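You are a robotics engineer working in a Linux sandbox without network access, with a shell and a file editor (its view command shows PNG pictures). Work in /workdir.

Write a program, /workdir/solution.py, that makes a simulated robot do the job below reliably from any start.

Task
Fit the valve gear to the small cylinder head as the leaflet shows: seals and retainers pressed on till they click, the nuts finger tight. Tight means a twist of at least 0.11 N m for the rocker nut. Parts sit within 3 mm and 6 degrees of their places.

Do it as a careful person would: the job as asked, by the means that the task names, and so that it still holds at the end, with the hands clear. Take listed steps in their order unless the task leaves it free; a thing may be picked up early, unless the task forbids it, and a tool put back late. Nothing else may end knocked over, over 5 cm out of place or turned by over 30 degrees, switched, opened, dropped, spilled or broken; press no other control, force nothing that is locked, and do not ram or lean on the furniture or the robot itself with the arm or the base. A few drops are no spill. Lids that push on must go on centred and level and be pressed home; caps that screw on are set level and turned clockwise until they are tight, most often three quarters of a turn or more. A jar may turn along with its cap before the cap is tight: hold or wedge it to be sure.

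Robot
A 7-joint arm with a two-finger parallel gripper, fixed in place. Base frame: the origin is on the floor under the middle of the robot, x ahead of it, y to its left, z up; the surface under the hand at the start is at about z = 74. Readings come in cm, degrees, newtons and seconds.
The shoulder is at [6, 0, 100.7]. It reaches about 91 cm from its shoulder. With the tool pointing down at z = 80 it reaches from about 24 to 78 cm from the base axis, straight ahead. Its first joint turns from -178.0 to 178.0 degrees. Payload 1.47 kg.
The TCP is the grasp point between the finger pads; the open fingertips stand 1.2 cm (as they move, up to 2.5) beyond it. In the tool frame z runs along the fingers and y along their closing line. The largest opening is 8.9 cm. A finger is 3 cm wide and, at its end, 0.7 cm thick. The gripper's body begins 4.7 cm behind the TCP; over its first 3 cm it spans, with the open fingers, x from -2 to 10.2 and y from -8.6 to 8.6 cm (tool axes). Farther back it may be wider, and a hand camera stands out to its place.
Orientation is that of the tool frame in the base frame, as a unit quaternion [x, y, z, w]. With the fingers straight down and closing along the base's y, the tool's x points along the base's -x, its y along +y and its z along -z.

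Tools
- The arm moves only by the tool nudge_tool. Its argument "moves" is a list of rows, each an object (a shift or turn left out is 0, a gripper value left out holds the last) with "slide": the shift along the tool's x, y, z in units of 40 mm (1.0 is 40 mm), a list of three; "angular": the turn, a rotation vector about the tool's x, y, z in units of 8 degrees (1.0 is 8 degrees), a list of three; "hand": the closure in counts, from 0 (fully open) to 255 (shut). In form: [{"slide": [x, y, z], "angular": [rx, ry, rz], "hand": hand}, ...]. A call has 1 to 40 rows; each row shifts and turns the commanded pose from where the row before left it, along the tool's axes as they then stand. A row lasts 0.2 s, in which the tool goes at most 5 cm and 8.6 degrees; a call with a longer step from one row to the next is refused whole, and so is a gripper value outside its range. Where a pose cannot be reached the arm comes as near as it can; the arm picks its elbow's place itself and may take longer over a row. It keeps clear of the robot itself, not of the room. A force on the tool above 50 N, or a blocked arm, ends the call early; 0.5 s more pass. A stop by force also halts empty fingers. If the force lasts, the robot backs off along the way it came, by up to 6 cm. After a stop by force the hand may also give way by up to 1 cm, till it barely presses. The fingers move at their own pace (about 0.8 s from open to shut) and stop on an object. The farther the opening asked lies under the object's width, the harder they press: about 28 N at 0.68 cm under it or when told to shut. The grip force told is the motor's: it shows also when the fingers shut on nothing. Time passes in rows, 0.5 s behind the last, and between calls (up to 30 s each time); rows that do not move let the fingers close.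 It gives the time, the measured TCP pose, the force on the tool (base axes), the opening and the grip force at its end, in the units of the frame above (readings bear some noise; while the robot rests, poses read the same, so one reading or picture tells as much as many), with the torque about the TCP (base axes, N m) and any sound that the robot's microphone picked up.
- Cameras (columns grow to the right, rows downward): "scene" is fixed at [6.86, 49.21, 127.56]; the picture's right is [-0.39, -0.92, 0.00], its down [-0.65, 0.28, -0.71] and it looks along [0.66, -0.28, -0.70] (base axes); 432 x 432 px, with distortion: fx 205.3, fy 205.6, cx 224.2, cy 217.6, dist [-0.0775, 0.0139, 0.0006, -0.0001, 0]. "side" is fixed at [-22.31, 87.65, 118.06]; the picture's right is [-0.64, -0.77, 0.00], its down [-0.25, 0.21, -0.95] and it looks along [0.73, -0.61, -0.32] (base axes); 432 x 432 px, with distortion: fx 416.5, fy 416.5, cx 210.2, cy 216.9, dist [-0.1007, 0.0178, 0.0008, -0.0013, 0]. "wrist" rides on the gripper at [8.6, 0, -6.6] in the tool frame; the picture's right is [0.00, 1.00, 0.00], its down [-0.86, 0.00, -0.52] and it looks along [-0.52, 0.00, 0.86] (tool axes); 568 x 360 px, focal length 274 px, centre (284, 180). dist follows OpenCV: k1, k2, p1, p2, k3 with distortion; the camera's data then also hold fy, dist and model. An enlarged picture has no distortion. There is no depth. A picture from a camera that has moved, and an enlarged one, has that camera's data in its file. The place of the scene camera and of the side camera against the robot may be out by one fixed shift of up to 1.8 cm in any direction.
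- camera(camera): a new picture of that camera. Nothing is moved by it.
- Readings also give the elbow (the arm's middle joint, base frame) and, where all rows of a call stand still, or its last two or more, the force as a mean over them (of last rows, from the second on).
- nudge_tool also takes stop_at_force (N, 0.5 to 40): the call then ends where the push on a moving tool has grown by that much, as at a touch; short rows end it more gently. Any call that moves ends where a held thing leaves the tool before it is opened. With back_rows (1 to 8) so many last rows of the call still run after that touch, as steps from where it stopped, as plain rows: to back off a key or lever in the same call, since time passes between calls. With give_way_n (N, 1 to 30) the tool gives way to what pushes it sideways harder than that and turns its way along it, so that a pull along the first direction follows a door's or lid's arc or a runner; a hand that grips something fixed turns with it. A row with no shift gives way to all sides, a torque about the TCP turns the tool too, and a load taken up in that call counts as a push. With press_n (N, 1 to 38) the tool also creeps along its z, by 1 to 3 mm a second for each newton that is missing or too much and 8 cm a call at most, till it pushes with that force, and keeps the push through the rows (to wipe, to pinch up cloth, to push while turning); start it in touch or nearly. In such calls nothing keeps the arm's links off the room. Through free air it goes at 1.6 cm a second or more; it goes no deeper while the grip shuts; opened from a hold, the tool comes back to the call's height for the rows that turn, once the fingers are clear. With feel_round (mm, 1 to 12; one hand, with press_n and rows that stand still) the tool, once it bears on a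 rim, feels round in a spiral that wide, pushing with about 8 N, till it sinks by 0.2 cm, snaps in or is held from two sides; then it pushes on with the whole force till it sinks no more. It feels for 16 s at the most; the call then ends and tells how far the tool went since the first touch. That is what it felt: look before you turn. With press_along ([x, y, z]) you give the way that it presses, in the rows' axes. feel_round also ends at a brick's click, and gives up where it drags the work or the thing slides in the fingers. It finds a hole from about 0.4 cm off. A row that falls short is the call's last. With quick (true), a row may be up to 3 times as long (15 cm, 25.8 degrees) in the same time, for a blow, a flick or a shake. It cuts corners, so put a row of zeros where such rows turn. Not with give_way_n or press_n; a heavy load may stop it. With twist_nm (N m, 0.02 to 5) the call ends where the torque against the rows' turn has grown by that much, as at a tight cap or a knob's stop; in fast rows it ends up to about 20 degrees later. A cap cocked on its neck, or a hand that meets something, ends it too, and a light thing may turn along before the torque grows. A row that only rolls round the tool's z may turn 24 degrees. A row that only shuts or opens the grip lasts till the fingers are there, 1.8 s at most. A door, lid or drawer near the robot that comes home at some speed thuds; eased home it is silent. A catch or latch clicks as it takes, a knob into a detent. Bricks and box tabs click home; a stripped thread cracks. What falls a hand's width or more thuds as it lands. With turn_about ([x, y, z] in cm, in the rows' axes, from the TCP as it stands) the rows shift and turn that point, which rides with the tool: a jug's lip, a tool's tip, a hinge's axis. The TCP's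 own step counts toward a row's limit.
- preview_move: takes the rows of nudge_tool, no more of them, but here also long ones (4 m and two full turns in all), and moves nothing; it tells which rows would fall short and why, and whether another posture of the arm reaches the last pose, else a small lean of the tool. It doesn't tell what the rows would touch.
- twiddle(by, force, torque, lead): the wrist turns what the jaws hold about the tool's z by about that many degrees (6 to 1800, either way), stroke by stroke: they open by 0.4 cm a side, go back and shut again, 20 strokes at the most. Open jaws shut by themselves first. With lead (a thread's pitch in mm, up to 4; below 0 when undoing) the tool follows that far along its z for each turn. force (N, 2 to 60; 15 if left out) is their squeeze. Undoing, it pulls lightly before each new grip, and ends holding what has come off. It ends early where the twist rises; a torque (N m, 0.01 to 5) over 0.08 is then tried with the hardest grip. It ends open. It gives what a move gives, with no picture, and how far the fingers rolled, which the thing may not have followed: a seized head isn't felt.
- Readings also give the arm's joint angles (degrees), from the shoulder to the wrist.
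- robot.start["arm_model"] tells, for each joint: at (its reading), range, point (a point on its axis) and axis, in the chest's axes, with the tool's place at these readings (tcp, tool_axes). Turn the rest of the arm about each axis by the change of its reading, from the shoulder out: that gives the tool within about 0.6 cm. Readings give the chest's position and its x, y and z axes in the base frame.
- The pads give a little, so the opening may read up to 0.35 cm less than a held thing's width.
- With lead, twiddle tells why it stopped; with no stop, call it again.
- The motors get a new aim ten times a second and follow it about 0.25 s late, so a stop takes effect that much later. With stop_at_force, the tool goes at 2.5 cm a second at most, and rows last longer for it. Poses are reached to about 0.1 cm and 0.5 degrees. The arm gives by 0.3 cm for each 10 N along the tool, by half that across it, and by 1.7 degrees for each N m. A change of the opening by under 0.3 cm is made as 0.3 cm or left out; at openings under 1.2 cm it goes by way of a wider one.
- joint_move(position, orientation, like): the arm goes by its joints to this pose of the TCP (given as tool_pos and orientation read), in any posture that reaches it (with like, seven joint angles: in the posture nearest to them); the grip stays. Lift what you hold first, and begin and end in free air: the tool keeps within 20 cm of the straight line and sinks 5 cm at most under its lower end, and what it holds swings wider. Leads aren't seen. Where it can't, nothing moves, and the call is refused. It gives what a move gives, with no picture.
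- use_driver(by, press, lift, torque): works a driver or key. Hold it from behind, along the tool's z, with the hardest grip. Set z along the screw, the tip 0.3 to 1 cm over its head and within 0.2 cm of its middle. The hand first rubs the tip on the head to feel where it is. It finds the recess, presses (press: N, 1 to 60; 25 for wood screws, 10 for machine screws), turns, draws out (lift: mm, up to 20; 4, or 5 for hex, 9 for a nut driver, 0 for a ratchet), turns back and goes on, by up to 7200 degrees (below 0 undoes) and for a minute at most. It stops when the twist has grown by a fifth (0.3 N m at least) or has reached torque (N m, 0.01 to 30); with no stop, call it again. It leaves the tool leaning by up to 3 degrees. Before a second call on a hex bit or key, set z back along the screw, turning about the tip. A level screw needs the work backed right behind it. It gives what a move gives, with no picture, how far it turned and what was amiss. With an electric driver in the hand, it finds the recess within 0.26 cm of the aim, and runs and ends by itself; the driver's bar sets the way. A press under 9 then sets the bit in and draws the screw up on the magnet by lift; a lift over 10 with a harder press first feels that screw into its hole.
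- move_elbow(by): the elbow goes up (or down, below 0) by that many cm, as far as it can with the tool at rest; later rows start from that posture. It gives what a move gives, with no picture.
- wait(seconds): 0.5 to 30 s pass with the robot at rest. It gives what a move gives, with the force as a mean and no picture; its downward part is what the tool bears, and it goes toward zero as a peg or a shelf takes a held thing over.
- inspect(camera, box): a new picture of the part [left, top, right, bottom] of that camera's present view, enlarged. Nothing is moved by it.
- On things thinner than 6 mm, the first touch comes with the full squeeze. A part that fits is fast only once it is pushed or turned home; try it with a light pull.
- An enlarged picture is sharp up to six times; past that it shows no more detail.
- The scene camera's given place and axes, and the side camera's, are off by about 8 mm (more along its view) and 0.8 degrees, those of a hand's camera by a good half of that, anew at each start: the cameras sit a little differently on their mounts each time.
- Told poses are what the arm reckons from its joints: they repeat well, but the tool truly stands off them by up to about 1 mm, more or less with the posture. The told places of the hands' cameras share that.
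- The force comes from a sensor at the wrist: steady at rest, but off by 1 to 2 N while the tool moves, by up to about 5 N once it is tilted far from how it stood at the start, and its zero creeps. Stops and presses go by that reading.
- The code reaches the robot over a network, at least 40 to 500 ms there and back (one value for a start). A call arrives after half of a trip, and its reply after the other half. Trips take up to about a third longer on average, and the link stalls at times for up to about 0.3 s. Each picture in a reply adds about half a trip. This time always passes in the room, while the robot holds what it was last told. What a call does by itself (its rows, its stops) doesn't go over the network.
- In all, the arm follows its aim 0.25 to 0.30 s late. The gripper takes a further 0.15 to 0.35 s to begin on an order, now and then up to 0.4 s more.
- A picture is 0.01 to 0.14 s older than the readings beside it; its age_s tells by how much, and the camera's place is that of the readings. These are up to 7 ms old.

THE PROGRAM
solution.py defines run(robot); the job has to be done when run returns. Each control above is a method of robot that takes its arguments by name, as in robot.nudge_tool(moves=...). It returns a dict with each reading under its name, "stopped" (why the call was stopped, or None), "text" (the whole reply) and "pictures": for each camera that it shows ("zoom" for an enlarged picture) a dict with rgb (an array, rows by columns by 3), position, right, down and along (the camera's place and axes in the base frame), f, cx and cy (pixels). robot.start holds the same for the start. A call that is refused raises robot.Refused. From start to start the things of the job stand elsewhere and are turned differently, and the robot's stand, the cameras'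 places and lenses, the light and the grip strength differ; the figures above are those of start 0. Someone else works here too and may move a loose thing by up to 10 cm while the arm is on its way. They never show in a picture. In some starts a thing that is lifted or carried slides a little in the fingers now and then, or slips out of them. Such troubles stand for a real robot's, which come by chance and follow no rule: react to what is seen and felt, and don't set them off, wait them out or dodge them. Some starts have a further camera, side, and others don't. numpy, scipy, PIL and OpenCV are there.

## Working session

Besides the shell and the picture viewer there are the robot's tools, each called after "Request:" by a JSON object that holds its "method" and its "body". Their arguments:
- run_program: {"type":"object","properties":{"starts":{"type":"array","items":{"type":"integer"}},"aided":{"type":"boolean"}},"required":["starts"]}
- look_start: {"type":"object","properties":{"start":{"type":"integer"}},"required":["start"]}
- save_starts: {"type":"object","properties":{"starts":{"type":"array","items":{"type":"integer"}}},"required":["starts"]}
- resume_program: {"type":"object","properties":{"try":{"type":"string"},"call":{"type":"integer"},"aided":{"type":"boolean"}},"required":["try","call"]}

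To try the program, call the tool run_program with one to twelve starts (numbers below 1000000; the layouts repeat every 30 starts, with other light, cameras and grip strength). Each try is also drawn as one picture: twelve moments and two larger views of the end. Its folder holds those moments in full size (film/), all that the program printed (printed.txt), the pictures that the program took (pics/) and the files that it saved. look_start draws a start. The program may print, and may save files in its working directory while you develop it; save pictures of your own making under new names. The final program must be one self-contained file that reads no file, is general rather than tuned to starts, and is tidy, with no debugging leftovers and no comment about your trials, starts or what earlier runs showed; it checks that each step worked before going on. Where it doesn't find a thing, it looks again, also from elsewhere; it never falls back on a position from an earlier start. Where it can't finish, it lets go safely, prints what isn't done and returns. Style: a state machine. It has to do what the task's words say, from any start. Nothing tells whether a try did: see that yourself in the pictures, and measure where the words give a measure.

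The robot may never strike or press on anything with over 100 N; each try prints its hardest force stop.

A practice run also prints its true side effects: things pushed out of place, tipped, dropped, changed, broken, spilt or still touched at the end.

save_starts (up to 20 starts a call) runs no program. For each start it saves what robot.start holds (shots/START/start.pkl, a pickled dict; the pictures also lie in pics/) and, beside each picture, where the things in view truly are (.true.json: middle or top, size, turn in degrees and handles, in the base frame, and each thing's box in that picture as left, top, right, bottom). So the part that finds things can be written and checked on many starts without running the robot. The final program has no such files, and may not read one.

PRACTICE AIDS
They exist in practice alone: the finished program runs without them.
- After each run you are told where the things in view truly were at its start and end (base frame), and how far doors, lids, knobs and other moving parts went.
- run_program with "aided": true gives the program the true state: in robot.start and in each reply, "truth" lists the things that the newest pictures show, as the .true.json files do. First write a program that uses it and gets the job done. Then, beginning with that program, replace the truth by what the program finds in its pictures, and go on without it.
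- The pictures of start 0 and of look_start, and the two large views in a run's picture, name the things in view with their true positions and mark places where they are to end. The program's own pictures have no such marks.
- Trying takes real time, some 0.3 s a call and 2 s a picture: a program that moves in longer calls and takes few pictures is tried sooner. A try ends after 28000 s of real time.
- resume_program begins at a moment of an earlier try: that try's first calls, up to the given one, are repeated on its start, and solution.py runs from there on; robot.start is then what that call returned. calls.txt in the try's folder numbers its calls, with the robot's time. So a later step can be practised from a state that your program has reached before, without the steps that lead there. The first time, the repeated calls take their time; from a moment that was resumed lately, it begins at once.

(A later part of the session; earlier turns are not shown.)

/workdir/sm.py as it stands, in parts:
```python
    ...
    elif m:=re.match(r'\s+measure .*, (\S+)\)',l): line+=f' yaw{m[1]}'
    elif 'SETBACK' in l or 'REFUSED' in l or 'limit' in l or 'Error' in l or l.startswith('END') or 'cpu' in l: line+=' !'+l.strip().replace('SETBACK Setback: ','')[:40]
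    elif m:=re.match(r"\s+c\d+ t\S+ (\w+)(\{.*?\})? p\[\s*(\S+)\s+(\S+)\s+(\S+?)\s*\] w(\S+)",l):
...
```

Request:
{"method": "run_program", "body": {"starts": [254,243,270,271,275,276,279,285,287,292], "aided": true}}

```text
start 254: the program ran to its end; ended at 644 s after 288 calls; force stops 0; side effects: none; picture: runs/034_start254/film.png
truly, at the start (base frame, cm): checking spring middle [3.0, 59.7, 76.2], turned -148.0 degrees; rocker arm middle [35.2, 24.2, 74.8], turned 123.0 degrees; checking spring middle [22.6, 54.6, 77.0], turned 57.0 degrees; rocker arm middle [57.1, 19.9, 75.6], turned 125.0 degrees; checking spring middle [23.9, 29.4, 76.2], turned 49.0 degrees; rocker arm middle [64.4, -6.6, 74.8], turned -113.0 degrees; checking spring middle [10.9, 40.6, 76.2], turned 15.0 degrees; rocker arm middle [70.8, 5.3, 75.2], turned -113.0 degrees; stem seal middle [33.2, 56.1, 74.7], turned -22.0 degrees; spring retainer middle [13.4, 57.3, 75.8], turned -45.0 degrees; rocker nut middle [65.2, 25.7, 74.8], turned 9.0 degrees; stem seal middle [16.8, 48.4, 75.5], turned 160.0 degrees; spring retainer middle [17.2, 53.5, 75.8], turned -45.0 degrees; rocker nut middle [49.8, 41.0, 74.8], turned -136.0 degrees; stem seal middle [29.8, 58.3, 74.7], turned -121.0 degrees; spring retainer middle [21.0, 49.7, 75.8], turned -45.0 degrees
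truly, at the end (base frame, cm): checking spring middle [3.0, 59.7, 76.2], turned -148.0 degrees; rocker arm middle [47.3, 47.6, 74.8], turned -86.0 degrees; checking spring middle [22.6, 54.6, 77.0], turned 57.0 degrees; rocker arm middle [57.1, 19.9, 75.6], turned 125.0 degrees; checking spring middle [23.9, 29.4, 76.2], turned 49.0 degrees; rocker arm middle [64.4, -6.6, 74.8], turned -113.0 degrees; checking spring middle [10.9, 40.6, 76.2], turned 15.0 degrees; rocker arm middle [70.8, 5.3, 75.2], turned -113.0 degrees; stem seal middle [33.2, 56.1, 74.7], turned -22.0 degrees; spring retainer middle [13.4, 57.3, 75.8], turned -45.0 degrees; rocker nut middle [65.2, 25.7, 74.8], turned 9.0 degrees; stem seal middle [16.8, 48.4, 75.5], turned 160.0 degrees; spring retainer middle [17.2, 53.5, 75.8], turned -45.0 degrees; rocker nut middle [45.8, 31.5, 81.4], turned 150.0 degrees; stem seal middle [29.8, 58.3, 74.7], turned -121.0 degrees; spring retainer middle [21.0, 49.7, 75.8], turned -45.0 degrees
END left 2 calls 288 pics 68 t 643.5

start 243: the program ran to its end; ended at 394 s after 231 calls; force stops 0; side effects: none; picture: runs/034_start243/film.png
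truly, at the start (base frame, cm): checking spring middle [57.8, 6.0, 77.0], turned 40.0 degrees; rocker arm middle [70.6, -45.0, 75.3], turned -113.0 degrees; checking spring middle [46.3, 14.3, 77.0], turned 78.0 degrees; rocker arm middle [43.0, -45.8, 74.8], turned -129.0 degrees; checking spring middle [48.3, -13.7, 76.2], turned -99.0 degrees; rocker arm middle [41.8, -29.2, 74.8], turned 174.0 degrees; checking spring middle [48.6, 25.4, 76.2], turned -73.0 degrees; rocker arm middle [55.9, -57.1, 75.6], turned 167.0 degrees; stem seal middle [45.7, -6.4, 74.7], turned -111.0 degrees; spring retainer middle [52.7, 17.5, 75.8], turned -88.0 degrees; rocker nut middle [65.6, -50.9, 75.6], turned 129.0 degrees; stem seal middle [73.1, 1.6, 74.7], turned -135.0 degrees; spring retainer middle [52.9, 12.1, 75.8], turned -88.0 degrees; rocker nut middle [64.0, -54.3, 75.6], turned -90.0 degrees; stem seal middle [66.9, 11.3, 74.7], turned 164.0 degrees; spring retainer middle [53.2, 6.7, 75.8], turned -88.0 degrees
truly, at the end (base frame, cm): checking spring middle [67.6, 4.9, 76.2], turned 45.0 degrees; rocker arm middle [70.6, -45.0, 75.3], turned -113.0 degrees; checking spring middle [46.3, 14.3, 77.0], turned 78.0 degrees; rocker arm middle [43.0, -45.8, 74.8], turned -129.0 degrees; checking spring middle [48.3, -13.7, 76.2], turned -99.0 degrees; rocker arm middle [41.8, -29.2, 74.8], turned 174.0 degrees; checking spring middle [48.6, 25.4, 76.2], turned -73.0 degrees; rocker arm middle [55.9, -57.1, 75.6], turned 167.0 degrees; stem seal middle [45.7, -6.4, 74.7], turned -111.0 degrees; spring retainer middle [52.7, 17.5, 75.8], turned -88.0 degrees; rocker nut middle [65.6, -50.9, 75.6], turned 133.0 degrees; stem seal middle [69.1, -1.1, 74.7], turned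 49.0 degrees; spring retainer middle [52.9, 12.1, 75.8], turned -88.0 degrees; rocker nut middle [60.0, 30.4, 75.0], turned -121.0 degrees; stem seal middle [66.9, 11.3, 74.7], turned 164.0 degrees; spring retainer middle [53.2, 6.7, 75.8], turned -88.0 degrees
END left 0 calls 231 pics 43 t 393.9

start 270: the program ran to its end; ended at 389 s after 246 calls; force stops 0; side effects: none; picture: runs/034_start270/film.png
truly, at the start (base frame, cm): checking spring middle [45.9, 65.3, 76.2], turned 179.0 degrees; rocker arm middle [40.7, -17.3, 75.6], turned -63.0 degrees; checking spring middle [59.3, 45.5, 76.2], turned 45.0 degrees; rocker arm middle [59.6, -6.0, 74.8], turned 48.0 degrees; checking spring middle [34.4, 30.5, 76.2], turned 127.0 degrees; rocker arm middle [37.5, 11.8, 74.8], turned -8.0 degrees; checking spring middle [40.4, 31.5, 76.2], turned 177.0 degrees; rocker arm middle [37.9, -8.7, 75.6], turned 17.0 degrees; stem seal middle [31.7, 51.6, 74.7], turned -170.0 degrees; spring retainer middle [45.0, 56.1, 75.8], turned -90.0 degrees; rocker nut middle [47.1, -24.1, 74.8], turned -164.0 degrees; stem seal middle [60.6, 60.9, 74.7], turned -39.0 degrees; spring retainer middle [45.0, 50.7, 75.8], turned -90.0 degrees; rocker nut middle [67.9, -19.4, 74.8], turned 107.0 degrees; stem seal middle [62.4, 35.9, 74.7], turned 154.0 degrees; spring retainer middle [45.0, 45.3, 75.8], turned -90.0 degrees
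truly, at the end (base frame, cm): checking spring middle [45.9, 65.3, 76.2], turned 179.0 degrees; rocker arm middle [40.7, -17.3, 75.6], turned -63.0 degrees; checking spring middle [59.3, 45.5, 76.2], turned 45.0 degrees; rocker arm middle [59.6, -6.0, 74.8], turned 48.0 degrees; checking spring middle [34.4, 30.5, 76.2], turned 127.0 degrees; rocker arm middle [37.5, 11.8, 74.8], turned -8.0 degrees; checking spring middle [40.4, 31.5, 76.2], turned 177.0 degrees; rocker arm middle [37.9, -8.7, 75.6], turned 17.0 degrees; stem seal middle [31.7, 51.6, 74.7], turned -170.0 degrees; spring retainer middle [45.0, 56.1, 75.8], turned -90.0 degrees; rocker nut middle [59.1, -25.7, 75.0], turned -12.0 degrees; stem seal middle [60.6, 60.9, 74.7], turned -39.0 degrees; spring retainer middle [45.0, 50.7, 75.8], turned -90.0 degrees; rocker nut middle [42.2, -21.5, 75.0], turned 88.0 degrees; stem seal middle [62.4, 35.9, 74.7], turned 154.0 degrees; spring retainer middle [45.0, 45.3, 75.8], turned -90.0 degrees
END left 0 calls 246 pics 50 t 389.1

start 271: the program ran to its end; ended at 663 s after 370 calls; force stops 0; side effects: none; picture: runs/034_start271/film.png
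truly, at the start (base frame, cm): checking spring middle [51.2, 37.3, 76.2], turned 161.0 degrees; rocker arm middle [82.6, 11.3, 74.8], turned 3.0 degrees; checking spring middle [38.8, 52.6, 76.2], turned -14.0 degrees; rocker arm middle [84.6, 1.3, 74.8], turned 101.0 degrees; checking spring middle [30.8, 48.6, 76.2], turned -133.0 degrees; rocker arm middle [78.1, -7.8, 75.6], turned -43.0 degrees; checking spring middle [38.6, 10.2, 76.2], turned 130.0 degrees; rocker arm middle [84.3, -21.5, 74.8], turned 151.0 degrees; stem seal middle [32.1, 14.1, 74.7], turned -96.0 degrees; spring retainer middle [27.5, 36.1, 75.8], turned -45.0 degrees; rocker nut middle [52.1, 0.4, 74.8], turned 152.0 degrees; stem seal middle [27.1, 15.2, 74.7], turned 52.0 degrees; spring retainer middle [31.3, 32.3, 75.8], turned -45.0 degrees; rocker nut middle [45.9, -2.0, 74.8], turned 68.0 degrees; stem seal middle [60.9, 23.6, 74.7], turned -128.0 degrees; spring retainer middle [35.1, 28.5, 75.8], turned -45.0 degrees
truly, at the end (base frame, cm): checking spring middle [51.2, 37.3, 76.2], turned 161.0 degrees; rocker arm middle [54.6, 26.5, 77.8], turned -43.0 degrees; checking spring middle [38.8, 52.6, 76.2], turned -14.0 degrees; rocker arm middle [84.6, 1.3, 74.8], turned 101.0 degrees; checking spring middle [30.8, 48.6, 76.2], turned -133.0 degrees; rocker arm middle [78.1, -7.8, 75.6], turned -43.0 degrees; checking spring middle [38.6, 10.2, 76.2], turned 130.0 degrees; rocker arm middle [84.3, -21.5, 74.8], turned 151.0 degrees; stem seal middle [32.1, 14.1, 74.7], turned -96.0 degrees; spring retainer middle [27.5, 36.1, 75.8], turned -45.0 degrees; rocker nut middle [51.9, 7.3, 74.8], turned -48.0 degrees; stem seal middle [27.1, 15.2, 74.7], turned 52.0 degrees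; spring retainer middle [31.3, 32.3, 75.8], turned -45.0 degrees; rocker nut middle [45.9, -2.0, 74.8], turned 68.0 degrees; stem seal middle [60.9, 23.6, 74.7], turned -128.0 degrees; spring retainer middle [35.1, 28.5, 75.8], turned -45.0 degrees
END left 2 calls 370 pics 97 t 661.9

start 275: the program ran to its end; ended at 596 s after 340 calls; force stops 0; side effects: none; picture: runs/034_start275/film.png
truly, at the start (base frame, cm): checking spring middle [42.8, 9.2, 76.2], turned 128.0 degrees; rocker arm middle [44.0, -44.1, 74.8], turned -174.0 degrees; checking spring middle [69.6, 23.3, 76.2], turned 137.0 degrees; rocker arm middle [40.6, -14.1, 75.6], turned 102.0 degrees; checking spring middle [58.3, 55.4, 76.2], turned 112.0 degrees; rocker arm middle [67.4, -28.6, 74.8], turned 120.0 degrees; checking spring middle [44.9, 35.7, 77.0], turned -67.0 degrees; rocker arm middle [51.3, -26.6, 75.6], turned -81.0 degrees; stem seal middle [37.3, 42.9, 74.7], turned -111.0 degrees; spring retainer middle [50.0, 41.1, 75.8], turned -90.0 degrees; rocker nut middle [64.5, -7.5, 74.8], turned -80.0 degrees; stem seal middle [37.9, 29.6, 74.7], turned 149.0 degrees; spring retainer middle [50.0, 35.7, 75.8], turned -90.0 degrees; rocker nut middle [44.9, 14.2, 74.8], turned 122.0 degrees; stem seal middle [54.9, 39.1, 75.5], turned -162.0 degrees; spring retainer middle [50.0, 30.3, 75.8], turned -90.0 degrees
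truly, at the end (base frame, cm): checking spring middle [44.4, 1.5, 76.2], turned 128.0 degrees; rocker arm middle [44.0, -44.1, 74.8], turned -174.0 degrees; checking spring middle [69.6, 23.3, 76.2], turned 137.0 degrees; rocker arm middle [40.6, -14.1, 75.6], turned 102.0 degrees; checking spring middle [58.3, 55.4, 76.2], turned 112.0 degrees; rocker arm middle [67.4, -28.6, 74.8], turned 120.0 degrees; checking spring middle [68.5, 8.9, 76.2], turned 73.0 degrees; rocker arm middle [51.3, -26.6, 75.6], turned -81.0 degrees; stem seal middle [37.3, 42.9, 74.7], turned -111.0 degrees; spring retainer middle [50.0, 41.1, 75.8], turned -90.0 degrees; rocker nut middle [68.5, -10.8, 75.0], turned 109.0 degrees; stem seal middle [65.4, -18.4, 74.7], turned 131.0 degrees; spring retainer middle [50.0, 35.7, 75.8], turned -90.0 degrees; rocker nut middle [44.9, 14.2, 74.8], turned 122.0 degrees; stem seal middle [54.9, 39.1, 75.5], turned -162.0 degrees; spring retainer middle [50.0, 30.3, 75.8], turned -90.0 degrees
END left 0 calls 340 pics 74 t 596.1

start 276: the program ran to its end; ended at 412 s after 269 calls; force stops 0; side effects: none; picture: runs/034_start276/film.png
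truly, at the start (base frame, cm): checking spring middle [31.6, 56.5, 76.2], turned 123.0 degrees; rocker arm middle [76.0, 19.3, 74.8], turned 61.0 degrees; checking spring middle [9.3, 49.6, 77.0], turned 141.0 degrees; rocker arm middle [65.8, -6.4, 74.8], turned 58.0 degrees; checking spring middle [14.4, 68.5, 76.2], turned -65.0 degrees; rocker arm middle [58.3, 12.0, 75.6], turned 154.0 degrees; checking spring middle [31.8, 21.7, 76.2], turned 42.0 degrees; rocker arm middle [61.8, 3.5, 75.6], turned -34.0 degrees; spring retainer middle [11.7, 55.1, 75.8], turned -40.0 degrees; rocker nut middle [70.6, -0.4, 74.8], turned 58.0 degrees; stem seal middle [14.5, 57.6, 75.5], turned 141.0 degrees; spring retainer middle [15.9, 51.7, 75.8], turned -40.0 degrees; rocker nut middle [45.3, 16.5, 74.8], turned -24.0 degrees; stem seal middle [25.6, 32.8, 74.7], turned 174.0 degrees; spring retainer middle [20.0, 48.2, 75.8], turned -40.0 degrees; rocker nut middle [40.3, 23.0, 74.8], turned -70.0 degrees
truly, at the end (base frame, cm): checking spring middle [48.1, 46.4, 76.2], turned -42.0 degrees; rocker arm middle [76.0, 19.3, 74.8], turned 61.0 degrees; checking spring middle [9.3, 49.6, 77.0], turned 141.0 degrees; rocker arm middle [65.8, -6.4, 74.8], turned 58.0 degrees; checking spring middle [14.4, 68.5, 76.2], turned -65.0 degrees; rocker arm middle [58.3, 12.0, 75.6], turned 154.0 degrees; checking spring middle [31.8, 21.7, 76.2], turned 42.0 degrees; rocker arm middle [61.8, 3.5, 75.6], turned -34.0 degrees; spring retainer middle [11.7, 55.1, 75.8], turned -40.0 degrees; rocker nut middle [70.6, -0.4, 74.8], turned 58.0 degrees; stem seal middle [14.5, 57.6, 75.5], turned 141.0 degrees; spring retainer middle [15.9, 51.7, 75.8], turned -40.0 degrees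; rocker nut middle [45.3, 16.5, 74.8], turned -24.0 degrees; stem seal middle [38.6, 53.9, 74.7], turned 87.0 degrees; spring retainer middle [20.0, 48.2, 75.8], turned -40.0 degrees; rocker nut middle [33.3, 56.9, 75.0], turned -83.0 degrees
END left 0 calls 266 pics 45 t 412.0

start 279: the program ran to its end; ended at 625 s after 369 calls; force stops 0; side effects: none; picture: runs/034_start279/film.png
truly, at the start (base frame, cm): checking spring middle [42.9, -34.1, 77.0], turned -48.0 degrees; rocker arm middle [8.0, -48.1, 74.8], turned 122.0 degrees; checking spring middle [47.2, -11.4, 76.2], turned -76.0 degrees; rocker arm middle [-5.5, -74.4, 75.6], turned 16.0 degrees; checking spring middle [55.5, -43.7, 76.2], turned 38.0 degrees; rocker arm middle [8.3, -62.7, 75.6], turned 20.0 degrees; checking spring middle [32.5, -30.5, 77.0], turned -40.0 degrees; rocker arm middle [-14.4, -67.0, 74.8], turned 114.0 degrees; stem seal middle [13.1, -40.4, 74.7], turned 125.0 degrees; spring retainer middle [46.7, -24.0, 75.8], turned -135.0 degrees; rocker nut middle [9.9, -54.9, 74.8], turned 156.0 degrees; stem seal middle [30.2, -22.0, 74.7], turned -9.0 degrees; spring retainer middle [42.9, -27.8, 75.8], turned -135.0 degrees; rocker nut middle [17.4, -70.3, 74.8], turned -47.0 degrees; stem seal middle [46.4, -46.4, 74.7], turned 2.0 degrees; spring retainer middle [39.1, -31.6, 75.8], turned -135.0 degrees
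truly, at the end (base frame, cm): checking spring middle [42.9, -34.1, 77.0], turned -48.0 degrees; rocker arm middle [8.0, -48.1, 74.8], turned 122.0 degrees; checking spring middle [47.2, -11.4, 76.2], turned -76.0 degrees; rocker arm middle [-5.4, -74.4, 75.6], turned 16.0 degrees; checking spring middle [56.1, -44.2, 76.2], turned 24.0 degrees; rocker arm middle [8.3, -62.8, 75.6], turned 20.0 degrees; checking spring middle [32.5, -30.5, 77.0], turned -40.0 degrees; rocker arm middle [-14.4, -67.0, 74.8], turned 114.0 degrees; stem seal middle [59.1, -35.6, 74.7], turned -33.0 degrees; spring retainer middle [43.2, -51.5, 74.5], turned 73.0 degrees; rocker nut middle [9.9, -54.9, 74.8], turned 156.0 degrees; stem seal middle [30.2, -22.0, 74.7], turned -9.0 degrees; spring retainer middle [42.9, -27.8, 75.8], turned -135.0 degrees; rocker nut middle [65.2, -38.1, 74.8], turned 51.0 degrees; stem seal middle [46.4, -46.4, 74.7], turned 2.0 degrees; spring retainer middle [39.1, -31.6, 75.8], turned -135.0 degrees
END left 2 calls 365 pics 92 t 624.3

start 285: the program ran to its end; ended at 519 s after 335 calls; force stops 0; side effects: none; picture: runs/034_start285/film.png
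truly, at the start (base frame, cm): checking spring middle [59.4, 32.4, 76.2], turned -173.0 degrees; rocker arm middle [51.8, 3.6, 75.2], turned 51.0 degrees; checking spring middle [54.7, 65.9, 76.2], turned -2.0 degrees; rocker arm middle [27.5, -8.8, 74.8], turned 171.0 degrees; checking spring middle [29.2, 19.2, 76.2], turned -109.0 degrees; rocker arm middle [54.4, -7.7, 74.8], turned -132.0 degrees; checking spring middle [50.0, 68.7, 76.2], turned -102.0 degrees; rocker arm middle [38.9, -9.5, 75.6], turned 12.0 degrees; stem seal middle [46.4, 46.0, 75.5], turned -42.0 degrees; spring retainer middle [37.8, 60.7, 75.8], turned -88.0 degrees; rocker nut middle [56.2, 21.8, 74.8], turned 140.0 degrees; stem seal middle [32.8, 37.5, 74.7], turned 120.0 degrees; spring retainer middle [38.0, 55.3, 75.8], turned -88.0 degrees; rocker nut middle [39.7, -20.6, 74.8], turned 96.0 degrees; stem seal middle [32.9, 67.1, 74.7], turned 130.0 degrees; spring retainer middle [38.2, 49.9, 75.8], turned -88.0 degrees
truly, at the end (base frame, cm): checking spring middle [59.4, 32.4, 76.2], turned -173.0 degrees; rocker arm middle [51.8, 3.6, 75.2], turned 51.0 degrees; checking spring middle [54.7, 65.9, 76.2], turned -2.0 degrees; rocker arm middle [27.5, -8.8, 74.8], turned 171.0 degrees; checking spring middle [29.2, 19.2, 76.2], turned -109.0 degrees; rocker arm middle [54.4, -7.7, 74.8], turned -132.0 degrees; checking spring middle [50.0, 68.7, 76.2], turned -102.0 degrees; rocker arm middle [38.9, -9.5, 75.6], turned 12.0 degrees; stem seal middle [62.8, -1.1, 74.7], turned 74.0 degrees; spring retainer middle [37.8, 60.7, 75.8], turned -88.0 degrees; rocker nut middle [58.3, 18.4, 75.0], turned 34.0 degrees; stem seal middle [58.4, 9.5, 74.7], turned -140.0 degrees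; spring retainer middle [38.0, 55.3, 75.8], turned -88.0 degrees; rocker nut middle [39.7, -20.6, 74.8], turned 96.0 degrees; stem seal middle [32.9, 67.1, 74.7], turned 130.0 degrees; spring retainer middle [38.2, 49.9, 75.8], turned -88.0 degrees
END left 0 calls 335 pics 69 t 519.4

start 287: the program ran to its end; ended at 621 s after 280 calls; force stops 0; side effects: none; picture: runs/034_start287/film.png
truly, at the start (base frame, cm): checking spring middle [62.7, 50.9, 76.2], turned -99.0 degrees; rocker arm middle [44.9, 2.3, 74.8], turned -116.0 degrees; checking spring middle [59.6, 29.6, 77.0], turned 34.0 degrees; rocker arm middle [70.6, -16.7, 74.8], turned 14.0 degrees; checking spring middle [44.9, 22.4, 76.2], turned -65.0 degrees; rocker arm middle [61.4, -14.1, 75.7], turned -25.0 degrees; checking spring middle [48.5, 12.0, 76.2], turned 88.0 degrees; rocker arm middle [74.7, -26.2, 74.8], turned 33.0 degrees; stem seal middle [49.2, 40.0, 75.5], turned 78.0 degrees; spring retainer middle [55.0, 46.1, 75.8], turned -90.0 degrees; rocker nut middle [44.6, -38.2, 74.8], turned -8.0 degrees; stem seal middle [72.5, 47.1, 74.7], turned -123.0 degrees; spring retainer middle [55.0, 40.7, 75.8], turned -90.0 degrees; rocker nut middle [41.6, -24.7, 74.8], turned 160.0 degrees; stem seal middle [48.6, 55.7, 74.7], turned 82.0 degrees; spring retainer middle [55.0, 35.3, 75.8], turned -90.0 degrees
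truly, at the end (base frame, cm): checking spring middle [62.7, 50.9, 76.2], turned -99.0 degrees; rocker arm middle [68.8, -7.4, 74.8], turned -7.0 degrees; checking spring middle [59.6, 29.6, 77.0], turned 34.0 degrees; rocker arm middle [70.6, -16.7, 74.8], turned 14.0 degrees; checking spring middle [44.9, 22.4, 76.2], turned -65.0 degrees; rocker arm middle [53.8, -35.9, 74.8], turned -37.0 degrees; checking spring middle [48.5, 12.0, 76.2], turned 88.0 degrees; rocker arm middle [74.7, -26.2, 74.8], turned 33.0 degrees; stem seal middle [49.2, 40.0, 75.5], turned 78.0 degrees; spring retainer middle [55.0, 46.1, 75.8], turned -90.0 degrees; rocker nut middle [44.6, -38.2, 74.8], turned -8.0 degrees; stem seal middle [72.5, 47.1, 74.7], turned -123.0 degrees; spring retainer middle [55.0, 40.7, 75.8], turned -90.0 degrees; rocker nut middle [41.6, -24.7, 74.8], turned 160.0 degrees; stem seal middle [48.6, 55.7, 74.7], turned 82.0 degrees; spring retainer middle [51.7, 1.6, 74.5], turned -150.0 degrees
END left 1 calls 280 pics 59 t 621.0

start 292: the program ran to its end; ended at 451 s after 243 calls; force stops 0; side effects: none; picture: runs/034_start292/film.png
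truly, at the start (base frame, cm): checking spring middle [31.4, 61.8, 76.2], turned -92.0 degrees; rocker arm middle [33.6, 30.3, 74.8], turned -165.0 degrees; checking spring middle [11.0, 49.1, 76.2], turned -80.0 degrees; rocker arm middle [72.4, 41.5, 74.8], turned -171.0 degrees; checking spring middle [28.5, 40.1, 76.2], turned -56.0 degrees; rocker arm middle [67.9, 2.4, 74.8], turned 34.0 degrees; checking spring middle [15.7, 44.2, 76.2], turned -133.0 degrees; rocker arm middle [76.6, 11.3, 74.8], turned 144.0 degrees; stem seal middle [30.9, 69.3, 74.7], turned 33.0 degrees; spring retainer middle [13.4, 64.4, 75.8], turned -45.0 degrees; rocker nut middle [62.9, 20.2, 75.6], turned -39.0 degrees; stem seal middle [23.1, 41.1, 74.7], turned -81.0 degrees; spring retainer middle [17.2, 60.6, 75.8], turned -45.0 degrees; rocker nut middle [57.6, 26.9, 75.6], turned 92.0 degrees; stem seal middle [20.2, 67.7, 75.5], turned 161.0 degrees; spring retainer middle [21.0, 56.8, 75.8], turned -45.0 degrees
truly, at the end (base frame, cm): checking spring middle [31.4, 61.8, 76.2], turned -92.0 degrees; rocker arm middle [35.7, 30.3, 74.8], turned 91.0 degrees; checking spring middle [11.0, 49.1, 76.2], turned -80.0 degrees; rocker arm middle [72.4, 41.5, 74.8], turned -171.0 degrees; checking spring middle [28.5, 40.1, 76.2], turned -56.0 degrees; rocker arm middle [67.9, 2.4, 74.8], turned 34.0 degrees; checking spring middle [15.7, 44.2, 76.2], turned -133.0 degrees; rocker arm middle [76.6, 11.3, 74.8], turned 144.0 degrees; stem seal middle [64.2, 33.4, 74.7], turned 153.0 degrees; spring retainer middle [13.4, 64.4, 75.8], turned -45.0 degrees; rocker nut middle [62.9, 20.2, 75.6], turned -39.0 degrees; stem seal middle [23.1, 41.1, 74.7], turned -81.0 degrees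; spring retainer middle [17.2, 60.6, 75.8], turned -45.0 degrees; rocker nut middle [57.6, 26.9, 75.6], turned 92.0 degrees; stem seal middle [20.2, 67.7, 75.5], turned 161.0 degrees; spring retainer middle [21.0, 56.8, 75.8], turned -45.0 degrees
END left 0 calls 241 pics 50 t 451.2
```

```bash
cd /workdir && for d in runs/034_*; do echo "$d: $(grep -h 'HOOK\|SETBACK' $d/log.txt | sed 's/HOOK //; s/  */ /g; s/SETBACK Setback://' | tr '\n' ';')"; done
```

```text
runs/034_start243: PLANT yellow seal [ -8.83 -10.01 -6.55];RECOVERED yellow seal 1 picks;NOPLANT;RECOVERED spring 1 picks;PLANT nut [ 8.63 3.14 -6.55];RECOVERED nut 1 picks;PLANT nut [-8.86 -0.92 -6.55];RECOVERED nut 1 picks;PLANT nut [ 8.81 6.9 -6.55];RECOVERED nut 1 picks;NOPLANT;RECOVERED nut 1 picks;
runs/034_start254: PLANT retainer [-8.45 4.57 -6.55];FAIL retainer it got no further after many attempts;NOPLANT;RECOVERED rocker arm 1 picks;PLANT nut [ 8.29 -5.57 -6.55];RECOVERED nut 2 picks;PLANT nut [ 8.69 -10.21 -6.55];RECOVERED nut 1 picks;PLANT nut [-8.84 -5.46 -6.55];  the nut has slipped.;
runs/034_start270: NOPLANT;RECOVERED green seal 1 picks;NOPLANT;RECOVERED retainer 1 picks;NOPLANT;  the nut has slipped.;RECOVERED nut 2 picks;PLANT nut [-8.8 -2.19 -6.55];RECOVERED nut 1 picks;NOPLANT;RECOVERED nut 2 picks;PLANT nut [ 8.64 10.65 -6.55];RECOVERED nut 1 picks;
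runs/034_start271: PLANT retainer [-8.66 -0.4 -6.55];RECOVERED retainer 3 picks;PLANT rocker arm [ 7.77 10.46 -6.55];FAIL rocker arm lost;PLANT nut [ 8.49 10.03 -6.55];FAIL nut it got no further after many attempts;NOPLANT;RECOVERED nut 1 picks;PLANT nut [-8.87 -0.77 -6.55];  the nut has slipped.;
runs/034_start275: PLANT yellow seal [ 8.74 7.41 -6.55];RECOVERED yellow seal 1 picks;PLANT spring [ 8.6 7.61 -6.55];RECOVERED spring 1 picks;PLANT nut [ 8.14 10.11 -6.55];RECOVERED nut 2 picks;PLANT nut [ 8.32 10.58 -6.55];RECOVERED nut 1 picks;PLANT nut [ 8.84 -3.88 -6.55];RECOVERED nut 1 picks;PLANT nut [-8.87 3.65 -6.55];RECOVERED nut 1 picks;
runs/034_start276: PLANT yellow seal [-8.87 5.93 -6.55];RECOVERED yellow seal 1 picks;PLANT spring [-8.65 3.56 -6.55];RECOVERED spring 1 picks;PLANT nut [ 8.31 9.78 -6.55];RECOVERED nut 1 picks;PLANT nut [-8.49 -9.91 -6.55];RECOVERED nut 1 picks;PLANT nut [-8.61 4.57 -6.55];RECOVERED nut 2 picks;PLANT nut [-8.8 -9.23 -6.55];RECOVERED nut 1 picks;
runs/034_start279: PLANT green seal [-8.72 3.53 -6.55];  the green seal has slipped.;RECOVERED green seal 2 picks;PLANT retainer [-8.75 5.4 -6.55];RECOVERED retainer 2 picks;PLANT nut [ 8.67 6. -6.55];RECOVERED nut 1 picks;PLANT nut [ 8.27 3.66 -6.55];  the nut has slipped.;RECOVERED nut 2 picks;  the nut has slipped.;
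runs/034_start285: PLANT green seal [-8.82 -0.7 -6.55];  the green seal has slipped.;RECOVERED green seal 2 picks;PLANT retainer [-8.6 8.32 -6.55];RECOVERED retainer 2 picks;PLANT nut [ 8.78 -7.47 -6.55];RECOVERED nut 1 picks;PLANT nut [ 8.87 -2.88 -6.55];RECOVERED nut 1 picks;PLANT nut [-8.72 9.13 -6.55];RECOVERED nut 1 picks;PLANT nut [-8.81 6.48 -6.55];RECOVERED nut 1 picks;
runs/034_start287: PLANT retainer [-8.66 -8.06 -6.55];FAIL retainer it got no further after many attempts;PLANT rocker arm [-8.83 10.61 -6.55];RECOVERED rocker arm 1 picks;PLANT nut [ 8.67 -1.56 -6.55];RECOVERED nut 2 picks;PLANT nut [-8.77 9.02 -6.55];RECOVERED nut 1 picks;PLANT nut [-8.89 10.3 -6.55];RECOVERED nut 1 picks;
runs/034_start292: PLANT green seal [-8.62 -2.7 -6.55];RECOVERED green seal 2 picks;PLANT retainer [-8.26 -1.02 -6.55];RECOVERED retainer 2 picks;NOPLANT;RECOVERED nut 1 picks;NOPLANT;RECOVERED nut 1 picks;NOPLANT;RECOVERED nut 1 picks;NOPLANT;RECOVERED nut 1 picks;
```

```bash
cd /workdir && seg(){ awk -v n=$2 '/HOOK PLANT/{c++} c==n' runs/034_start$1/log.txt | awk '/HOOK (RECOV|FAIL)/{print; exit} {print}' | grep -v "joint\|pic[0-9]* half\|== choose" | cut -c1-${4:-170} | sed 's/  */ /g' | head -$3; }; for a in "254 1 40" "287 1 30" "271 3 40"; do echo "#### $a"; seg $a; done
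```

```text
#### 254 1 40
HOOK PLANT retainer [-8.45 4.57 -6.55]
== look_round c57 step14 visits1
 sees retainer/up at[-8.24 4.53 0.01] yaw0 mf0.14 tr0; rocker arm/up at[-13.65 -2.6 0. ] yaw-147 mf0.03 tr0; spring/up at[-18.51 26.04 -0. ] yaw0 mf0.03 tr0;
== examine c60 step14 visits3
 part retainer/up at[-8.24 4.53 0.01] yaw0 mf0.14 tr0
 sees retainer/up at[-8.28 4.53 0.01] yaw0 mf0.08 tr0; rocker arm/down at[-13.64 -2.59 -0. ] yaw-148 mf0.09 tr0
== examine c63 step14 visits4
 part rocker arm/down at[-13.64 -2.59 -0. ] yaw-148 mf0.09 tr0
 sees retainer/up at[-8.29 4.5 0.01] yaw0 mf0.07 tr1; rocker arm/up at[-13.64 -2.56 0.01] yaw-147 mf0.04 tr0; spring/up at[-17.22 8.86 0. ] yaw0 mf0.04 tr0
 plan tilt20 yaw-7 r37 w2.15 up op3.5 held[-0.77 0. 3.09] -> [12.74 4.54 -3.39] tilt20
== pick c66 step14 visits5
 c67 t114.7 nudge{'hand': 3.45} p[-19.48 -2.03 15.13] w3.53 F[0.1, -0.1, -0.1] 
 c69 t117.8 nudge p[-13.95 -2.55 5.55] w3.53 F[0.0, -0.3, -0.1] 
 c70 t122.3 nudge{'stop_at_force': 6.0} p[-13.96 -2.55 -3.39] w3.53 F[0.2, -0.3, -0.2] 
 c71 t124.1 nudge{'hand': 0.0} p[-13.94 -2.51 -3.41] w2.16 F[0.0, 0.0, 0.0] 
 c72 t126.0 nudge p[-13.93 -2.43 5.63] w2.16 F[0.0, -0.2, -0.3] 
== set_down c72 step14 visits6
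 sees green seal/up at[12.85 11.65 -0. ] yaw0 mf0.02 tr0; nut/side at[ 9.14 -1.24 0. ] yaw-29 mf0.05 tr0
 c78 t140.6 nudge{'stop_at_force': 6.0} p[12.72 4.56 -3.41] w2.16 F[0.6, -0.4, 0.6] 
 c79 t142.1 nudge{'hand': 3.45} p[12.71 4.57 -3.4 ] w3.44 F[0.3, -0.5, 0.3] 
 c80 t143.9 nudge p[12.77 4.57 5.61] w3.44 F[0.3, -0.7, 0.1] 
== examine c80 step14 visits7
 part rocker arm/up at[12.51 4.78 0. ] yaw-1 mfinf tr0
 sees rocker arm/up at[12.53 4.78 0.01] yaw5 mf0.04 tr0; green seal/up at[12.79 11.73 -0. ] yaw0 mf0.03 tr0; nut/side at[ 8.92 -1.13 0.01] yaw-46 mf0.19 tr0
== examine c83 step14 visits9
 part retainer/up at[-8.29 4.5 0.01] yaw0 mf0.07 tr1
 sees retainer/up at[-8.27 4.53 0.01] yaw0 mf0.05 tr1; nut/side at[-17.07 8.78 0. ] yaw4 mf0.21 tr0
 cpu 11.6
== examine c86 step14 visits11
 part retainer/up at[-8.27 4.53 0.01] yaw0 mf0.05 tr2
 sees retainer/up at[-8.27 4.5 0.01] yaw0 mf0.07 tr2
 cpu 11.1
== examine c89 step14 visits13
 part retainer/up at[-8.27 4.5 0.01] yaw0 mf0.07 tr3
 sees retainer/up at[-8.27 4.55 0.01] yaw0 mf0.08 tr3
 cpu 11.0
== examine c92 step14 visits15
 part retainer/up at[-8.27 4.55 0.01] yaw0 mf0.08 tr4
 sees retainer/up at[-8.27 4.53 0.01] yaw0 mf0.06 tr4; nut/side at[-17.08 8.8 0. ] yaw3 mf0.22 tr0
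 cpu 11.7
#### 287 1 30
HOOK PLANT retainer [-8.66 -8.06 -6.55]
== look_round c66 step14 visits1
 sees retainer/up at[-8.17 -8.43 0.01] yaw0 mf0.13 tr0; rocker arm/up at[ 1.72 -23.5 0.81] yaw66 mf0.04 tr0; rocker arm/up at[-14.48 -8.05 0. ] yaw-27 mf0.04 
== examine c69 step14 visits3
 part retainer/up at[-8.17 -8.43 0.01] yaw0 mf0.13 tr0
 sees retainer/up at[-8.21 -8.4 0.01] yaw0 mf0.09 tr0; rocker arm/up at[-14.48 -8.05 0. ] yaw-27 mf0.04 tr0; spring/up at[-11.47 1.92 -0. ] yaw0 mf0.05 tr0
== examine c72 step14 visits4
 part rocker arm/up at[-14.48 -8.05 0. ] yaw-27 mf0.04 tr0
 sees retainer/up at[-8.21 -8.4 0.01] yaw0 mf0.09 tr1; rocker arm/up at[-14.41 -8.06 0.01] yaw-26 mf0.04 tr0; spring/up at[-11.47 1.92 -0. ] yaw0 mf0.05 tr0
 plan tilt0 yaw-29 r40 w2.15 up op3.5 held[0. 0. 2.79] -> [ 8.97 -16.72 -3.77] tilt0
== pick c75 step14 visits5
 c76 t116.8 nudge{'hand': 3.45} p[-20.38 -8.35 15.19] w3.56 F[-0.1, 0.0, 0.0] 
 c80 t122.0 nudge p[-14.4 -8.01 5.21] w3.56 F[0.1, 0.4, 0.1] 
 c81 t126.6 nudge{'stop_at_force': 6.0} p[-14.4 -8.05 -3.73] w3.56 F[-0.2, 0.1, 0.3] 
 c82 t128.3 nudge{'hand': 0.0} p[-14.43 -8.03 -3.74] w2.16 F[0.0, 0.1, 0.3] 
 c83 t129.7 nudge p[-14.54 -8.07 5.18] w2.16 F[-0.5, -0.3, -0.6] 
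== set_down c83 step14 visits6
 sees rocker arm/up at[ 1.72 -23.5 0.81] yaw66 mf0.04 tr0
 c89 t142.1 nudge{'stop_at_force': 6.0} p[ 8.95 -16.75 -3.71] w2.16 F[-0.2, 0.6, 1.1] 
 c90 t143.8 nudge{'hand': 3.45} p[ 8.94 -16.77 -3.72] w3.43 F[0.0, 0.2, 0.1] 
 c91 t146.0 nudge p[ 8.95 -16.67 5.18] w3.43 F[-0.2, 0.2, -0.2] 
== examine c91 step14 visits7
 part rocker arm/up at[ 8.97 -16.72 0. ] yaw83 mfinf tr0
 sees rocker arm/up at[ 10.41 -26.05 -0. ] yaw104 mf0.03 tr0; rocker arm/up at[ 8.94 -16.78 0.01] yaw83 mf0.04 tr0; rocker arm/up at[ 1.72 -23.5 0.81] yaw66 m
== examine c94 step14 visits9
 part retainer/up at[-8.21 -8.4 0.01] yaw0 mf0.09 tr1
 sees retainer/up at[-8.17 -8.39 0.01] yaw0 mf0.05 tr1
 cpu 9.4
== examine c97 step14 visits11
 part retainer/up at[-8.17 -8.39 0.01] yaw0 mf0.05 tr2
#### 271 3 40
HOOK PLANT nut [ 8.49 10.03 -6.55]
== look_round c202 step16 visits1
 sees retainer/up at[13.49 11.47 0.01] yaw0 mf0.07 tr0; yellow seal/up at[9.82 3.61 0. ] yaw0 mf0.06 tr0; spring/up at[12.51 20.14 0. ] yaw0 mf0.02 tr40; nut/side 
== examine c205 step16 visits3
 part nut/up at[ 9.12 20.09 -0. ] yaw25 mf0.13 tr0
 sees retainer/up at[13.53 11.48 0.01] yaw0 mf0.06 tr0; rocker arm/down at[6.84 8.51 0. ] yaw107 mf0.10 tr0; nut/side at[14.87 29.55 -0. ] yaw-42 mf0.08 tr40; sprin
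 plan tilt0 yaw15 r55 w1.6 up op2.9 held[0. 0. 3.] None
== pick c208 step16 visits4
 c209 t385.5 nudge{'hand': 2.9} p[ 3.21 20.64 15.45] w2.96 F[0.0, -0.2, 0.1] 
== look_round c212 step16 visits5
 sees retainer/up at[13.53 11.49 0. ] yaw0 mf0.04 tr0; yellow seal/up at[9.81 3.63 0. ] yaw0 mf0.06 tr0; nut/side at[14.96 29.48 -0.01] yaw138 mf0.13 tr40; spring/u
== examine c215 step16 visits7
 part nut/up at[ 9.17 20.02 -0. ] yaw31 mf0.05 tr1
 sees retainer/up at[13.54 11.5 0.01] yaw0 mf0.06 tr0; spring/up at[12.56 20.17 -0. ] yaw0 mf0.02 tr40; nut/up at[ 9.14 20. 0. ] yaw25 mf0.03 tr1
 plan tilt0 yaw16 r55 w1.6 up op2.9 held[0. 0. 3.] None
== pick c218 step16 visits8
 c219 t401.2 nudge{'hand': 2.9} p[ 4.93 15.85 15.43] w2.96 F[-0.1, -0.2, -0.1] 
== look_round c222 step16 visits9
 sees retainer/up at[13.55 11.51 0. ] yaw0 mf0.06 tr0; yellow seal/up at[9.79 3.62 0. ] yaw0 mf0.05 tr0; nut/side at[14.9 29.45 -0.01] yaw139 mf0.12 tr40; spring/u
== examine c225 step16 visits11
 part nut/up at[ 9.14 20.02 -0. ] yaw31 mf0.04 tr2
 sees rocker arm/down at[6.84 8.51 0. ] yaw107 mf0.10 tr0; spring/up at[12.55 20.14 -0. ] yaw0 mf0.05 tr40; nut/up at[ 9.14 19.98 -0. ] yaw31 mf0.04 tr2; nut/side a
 plan tilt0 yaw22 r55 w1.6 up op2.9 held[0. 0. 3.] None
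== pick c228 step16 visits12
 c229 t417.6 nudge{'hand': 2.9} p[ 5.85 24.86 15.45] w2.96 F[0.1, -0.2, 0.1] 
== look_round c232 step16 visits13
 sees retainer/up at[13.54 11.5 0. ] yaw0 mf0.05 tr0; yellow seal/up at[9.8 3.63 0. ] yaw0 mf0.06 tr0; nut/side at[14.94 29.45 -0.01] yaw-39 mf0.11 tr40; spring/u
== examine c235 step16 visits15
 part nut/up at[ 9.18 20.03 -0. ] yaw32 mf0.04 tr3
 sees retainer/up at[13.54 11.49 0.01] yaw0 mf0.05 tr0; rocker arm/down at[6.84 8.51 0. ] yaw107 mf0.10 tr0; nut/side at[14.94 29.45 -0.01] yaw-39 mf0.11 tr40; sprin
 plan tilt0 yaw15 r55 w1.6 up op2.9 held[0. 0. 3.] None
== pick c238 step16 visits16
 c239 t434.7 nudge{'hand': 2.9} p[ 3.36 20.59 15.35] w2.96 F[0.0, 0.0, 0.1] 
== look_round c242 step16 visits17
 sees retainer/up at[13.55 11.51 0.01] yaw0 mf0.07 tr0; yellow seal/up at[9.8 3.64 0. ] yaw0 mf0.07 tr0; nut/side at[14.91 29.47 -0.01] yaw-40 mf0.11 tr40; spring/u
== examine c245 step16 visits19
 part nut/up at[ 9.16 20.02 -0. ] yaw31 mf0.05 tr4
 sees retainer/up at[13.53 11.47 0.01] yaw0 mf0.07 tr0; spring/up at[12.56 20.16 0. ] yaw0 mf0.02 tr40; nut/up at[ 9.13 20. 0. ] yaw25 mf0.03 tr4
 plan tilt0 yaw16 r55 w1.6 up op2.9 held[0. 0. 3.] None
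== pick c248 step16 visits20
```

```bash
cd /workdir && seg(){ awk -v n=$2 '/HOOK PLANT/{c++} c==n' runs/034_start$1/log.txt | awk '/HOOK (RECOV|FAIL)/{print; exit} {print}' | grep "sees\|plan \|nudge\|SETBACK" | cut -c1-${4:-130} | sed 's/  */ /g' | head -$3; }; for a in "254 4 14" "271 4 14" "279 1 12" "279 4 12" "285 1 12"; do echo "#### $a"; seg $a; done
```

```text
#### 254 4 14
 sees retainer/up at[-8.24 4.47 0.01] yaw0 mf0.09 tr39; rocker arm/up at[ -1.2 -21.19 0.8 ] yaw-146 mf0.04 tr0; nut/up at[
 sees retainer/up at[-8.24 4.47 0.01] yaw0 mf0.09 tr39; nut/up at[-7.77 -5.88 0.01] yaw0 mf0.16 tr0
 plan tilt50 yaw15 r41 w1.6 up op3.1 held[-1.21 -0. 3.68] -> [10.34 18.23 -3.27] tilt50
 c232 t560.7 nudge{'hand': 3.09} p[-13.6 -4.95 15.39] w3.11 F[0.6, -1.1, 0.1] 
 c235 t565.9 nudge p[-9.87 -6.07 5.7 ] w3.11 F[0.6, -0.9, -0.4] 
 c236 t570.5 nudge{'stop_at_force': 6.0} p[-9.8 -6.07 -3.24] w3.11 F[0.9, -0.5, -0.5] 
 c237 t572.3 nudge{'hand': 0.0} p[-9.8 -6.11 -3.19] w1.65 F[0.7, -1.1, 1.3] 
 c238 t573.9 nudge p[-9.85 -6.06 5.77] w1.6 F[0.5, -1.0, -0.5] 
 SETBACK Setback: the nut has slipped.
 c241 t579.3 nudge{'hand': 3.09} p[-6.97 -5.81 9.06] w3.08 F[0.7, -0.8, -0.5] 
 c242 t583.1 nudge{'stop_at_force': 15} p[-7.01 -5.82 15.81] w3.08 F[0.6, -0.9, -0.5] 
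#### 271 4 14
 sees nut/side at[-8.81 -0.67 -0. ] yaw45 mf0.09 tr0; nut/side at[-18.85 -3.85 -0. ] yaw-11 mf0.13 tr40; spring/up at[-15.4
 sees nut/side at[-8.83 -0.71 -0. ] yaw45 mf0.06 tr0; nut/side at[-18.85 -3.85 -0. ] yaw-11 mf0.13 tr40
 plan tilt45 yaw36 r44 w1.85 side op3.2 held[-1.48 0. 1.64] -> [14.89 31.06 -3.51] tilt-29
 c317 t578.5 nudge{'hand': 3.15} p[-13.59 2.69 15.15] w3.16 F[-0.2, 0.2, -0.2] 
 c319 t583.4 nudge p[-9.87 -0.73 5.45] w3.16 F[-0.3, 0.0, 0.1] 
 c320 t588.0 nudge{'stop_at_force': 6.0} p[-9.93 -0.74 -3.49] w3.16 F[-0.1, -0.1, 0.0] 
 c321 t589.9 nudge{'hand': 0.0} p[-9.94 -0.72 -3.5 ] w1.83 F[-0.2, 0.0, 0.1] 
 c322 t591.8 nudge p[-9.99 -0.75 5.52] w0.0 F[-0.3, 0.0, -0.4] {'stop': 'stopped in row 3: the held thing left the tool; the c
 SETBACK Setback: the nut has slipped.
 c324 t595.6 nudge{'hand': 3.15} p[-9.98 -0.75 5.51] w3.2 F[-0.2, 0.0, -0.2] 
 c325 t600.8 nudge{'stop_at_force': 15} p[-10.02 -0.75 15.87] w3.2 F[-0.4, 0.0, 0.0] 
#### 279 1 12
 sees retainer/up at[-5.02 19.85 1.26] yaw0 mf0.07 tr0; retainer/up at[-5. 25.22 1.26] yaw0 mf0.08 tr0; rocker arm/up at[ -
 sees green seal/up at[-8.13 3.84 -0. ] yaw0 mf0.03 tr0; nut/side at[-9.74 12.39 0. ] yaw93 mf0.07 tr0
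 plan tilt-10 yaw-138 r46 w1.55 up op2.9 held[-0.77 -0. 3.06] -> [11.87 35.43 -3.71] tilt-10
 c64 t105.2 nudge{'hand': 2.85} p[-13.48 6.35 15.07] w2.83 F[-0.1, 0.1, 0.4] 
 c66 t109.9 nudge p[-9.36 3.51 5.28] w2.83 F[-0.1, 0.2, 0.3] 
 c67 t114.4 nudge{'stop_at_force': 6.0} p[-9.44 3.51 -3.67] w2.83 F[-0.2, 0.3, 0.3] 
 c68 t116.1 nudge{'hand': 0.0} p[-9.44 3.51 -3.69] w1.56 F[-0.3, 0.2, 0.3] 
 c69 t117.6 nudge p[-9.48 3.52 5.32] w1.56 F[0.1, 0.1, 0.3] 
 SETBACK Setback: the green seal has slipped.
 c73 t125.7 nudge{'hand': 2.85} p[11.63 30.1 15.46] w2.88 F[-0.5, 0.1, 0.1] 
 c74 t127.0 nudge{'stop_at_force': 15} p[11.63 30.09 16.5 ] w2.88 F[-0.7, 0.4, -0.3] 
 sees yellow seal/up at[10.59 19.97 0. ] yaw0 mf0.05 tr0; green seal/up at[10.51 30.28 0. ] yaw0 mf0.03 tr0; spring/up at[1
#### 279 4 12
 sees retainer/up at[11.91 13.96 0.01] yaw0 mf0.09 tr0; yellow seal/down at[10.56 19.89 0. ] yaw0 mf0.05 tr0; nut/up at[9.03
 sees retainer/up at[11.91 13.96 0.01] yaw0 mf0.09 tr0; nut/up at[9.15 3.69 0.01] yaw11 mf0.11 tr0
 plan tilt-10 yaw25 r64 w1.6 up op3.1 held[-0.61 0. 3.97] -> [10.31 26.17 -2.78] tilt-10
 c255 t452.0 nudge{'hand': 3.09} p[ 3.51 5.67 15.38] w3.04 F[0.0, 0.3, 0.3] 
 c257 t455.4 nudge p[10.51 3.88 6.21] w3.04 F[-0.6, 0.3, 0.3] 
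 c258 t459.9 nudge{'stop_at_force': 6.0} p[10.57 3.91 -2.76] w3.04 F[-0.5, 0.4, 0.5] 
 c259 t461.4 nudge{'hand': 0.0} p[10.57 3.91 -2.73] w1.84 F[-0.5, 0.1, 0.7] 
 c260 t462.9 nudge p[10.49 3.9 6.13] w0.0 F[-0.4, 0.7, -0.2] {'stop': 'stopped in row 3: the held thing left the tool; the c
 SETBACK Setback: the nut has slipped.
 c262 t466.2 nudge{'hand': 3.09} p[10.49 3.9 6.13] w3.08 F[-0.7, 0.4, 0.4] 
 c263 t471.1 nudge{'stop_at_force': 15} p[10.51 3.9 15.83] w3.08 F[-0.1, 0.4, 0.3] 
 sees nut/up at[ 8.46 -5.07 0.01] yaw-6 mf0.12 tr0
#### 285 1 12
 sees yellow seal/down at[-12.27 12.5 -0. ] yaw0 mf0.04 tr0; green seal/up at[-8.47 -0.63 -0. ] yaw0 mf0.07 tr0; spring/up
 sees green seal/up at[-8.44 -0.62 -0. ] yaw0 mf0.04 tr0
 plan tilt-10 yaw141 r39 w1.55 up op2.9 held[0.12 0. 2.9 ] -> [ 13.62 -15.28 -3.65] tilt-10
 c63 t81.8 nudge{'hand': 2.85} p[-13.06 -4.36 15.06] w2.83 F[-0.3, 0.2, 0.1] 
 c65 t86.1 nudge p[-8.82 -0.64 5.38] w2.83 F[-0.3, 0.4, 0.3] 
 c66 t90.3 nudge{'stop_at_force': 6.0} p[-8.87 -0.63 -3.63] w2.83 F[-0.2, 0.3, 0.1] 
 c67 t91.8 nudge{'hand': 0.0} p[-8.88 -0.63 -3.64] w1.61 F[-0.1, 0.2, 0.0] 
 c68 t93.0 nudge p[-8.92 -0.66 5.37] w1.61 F[-0.2, 0.3, -0.1] 
 SETBACK Setback: the green seal has slipped.
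 c72 t100.1 nudge{'hand': 2.85} p[ 12.82 -14.16 14.74] w2.88 F[-0.2, 0.3, 0.2] 
 c73 t101.3 nudge{'stop_at_force': 15} p[ 12.86 -14.08 15.8 ] w2.88 F[-0.1, 0.3, 0.0] 
 sees rocker arm/up at[ 6.32 -21.1 -0.01] yaw142 mf0.07 tr0; green seal/up at[ 12.99 -14.88 0. ] yaw0 mf0.02 tr0
```

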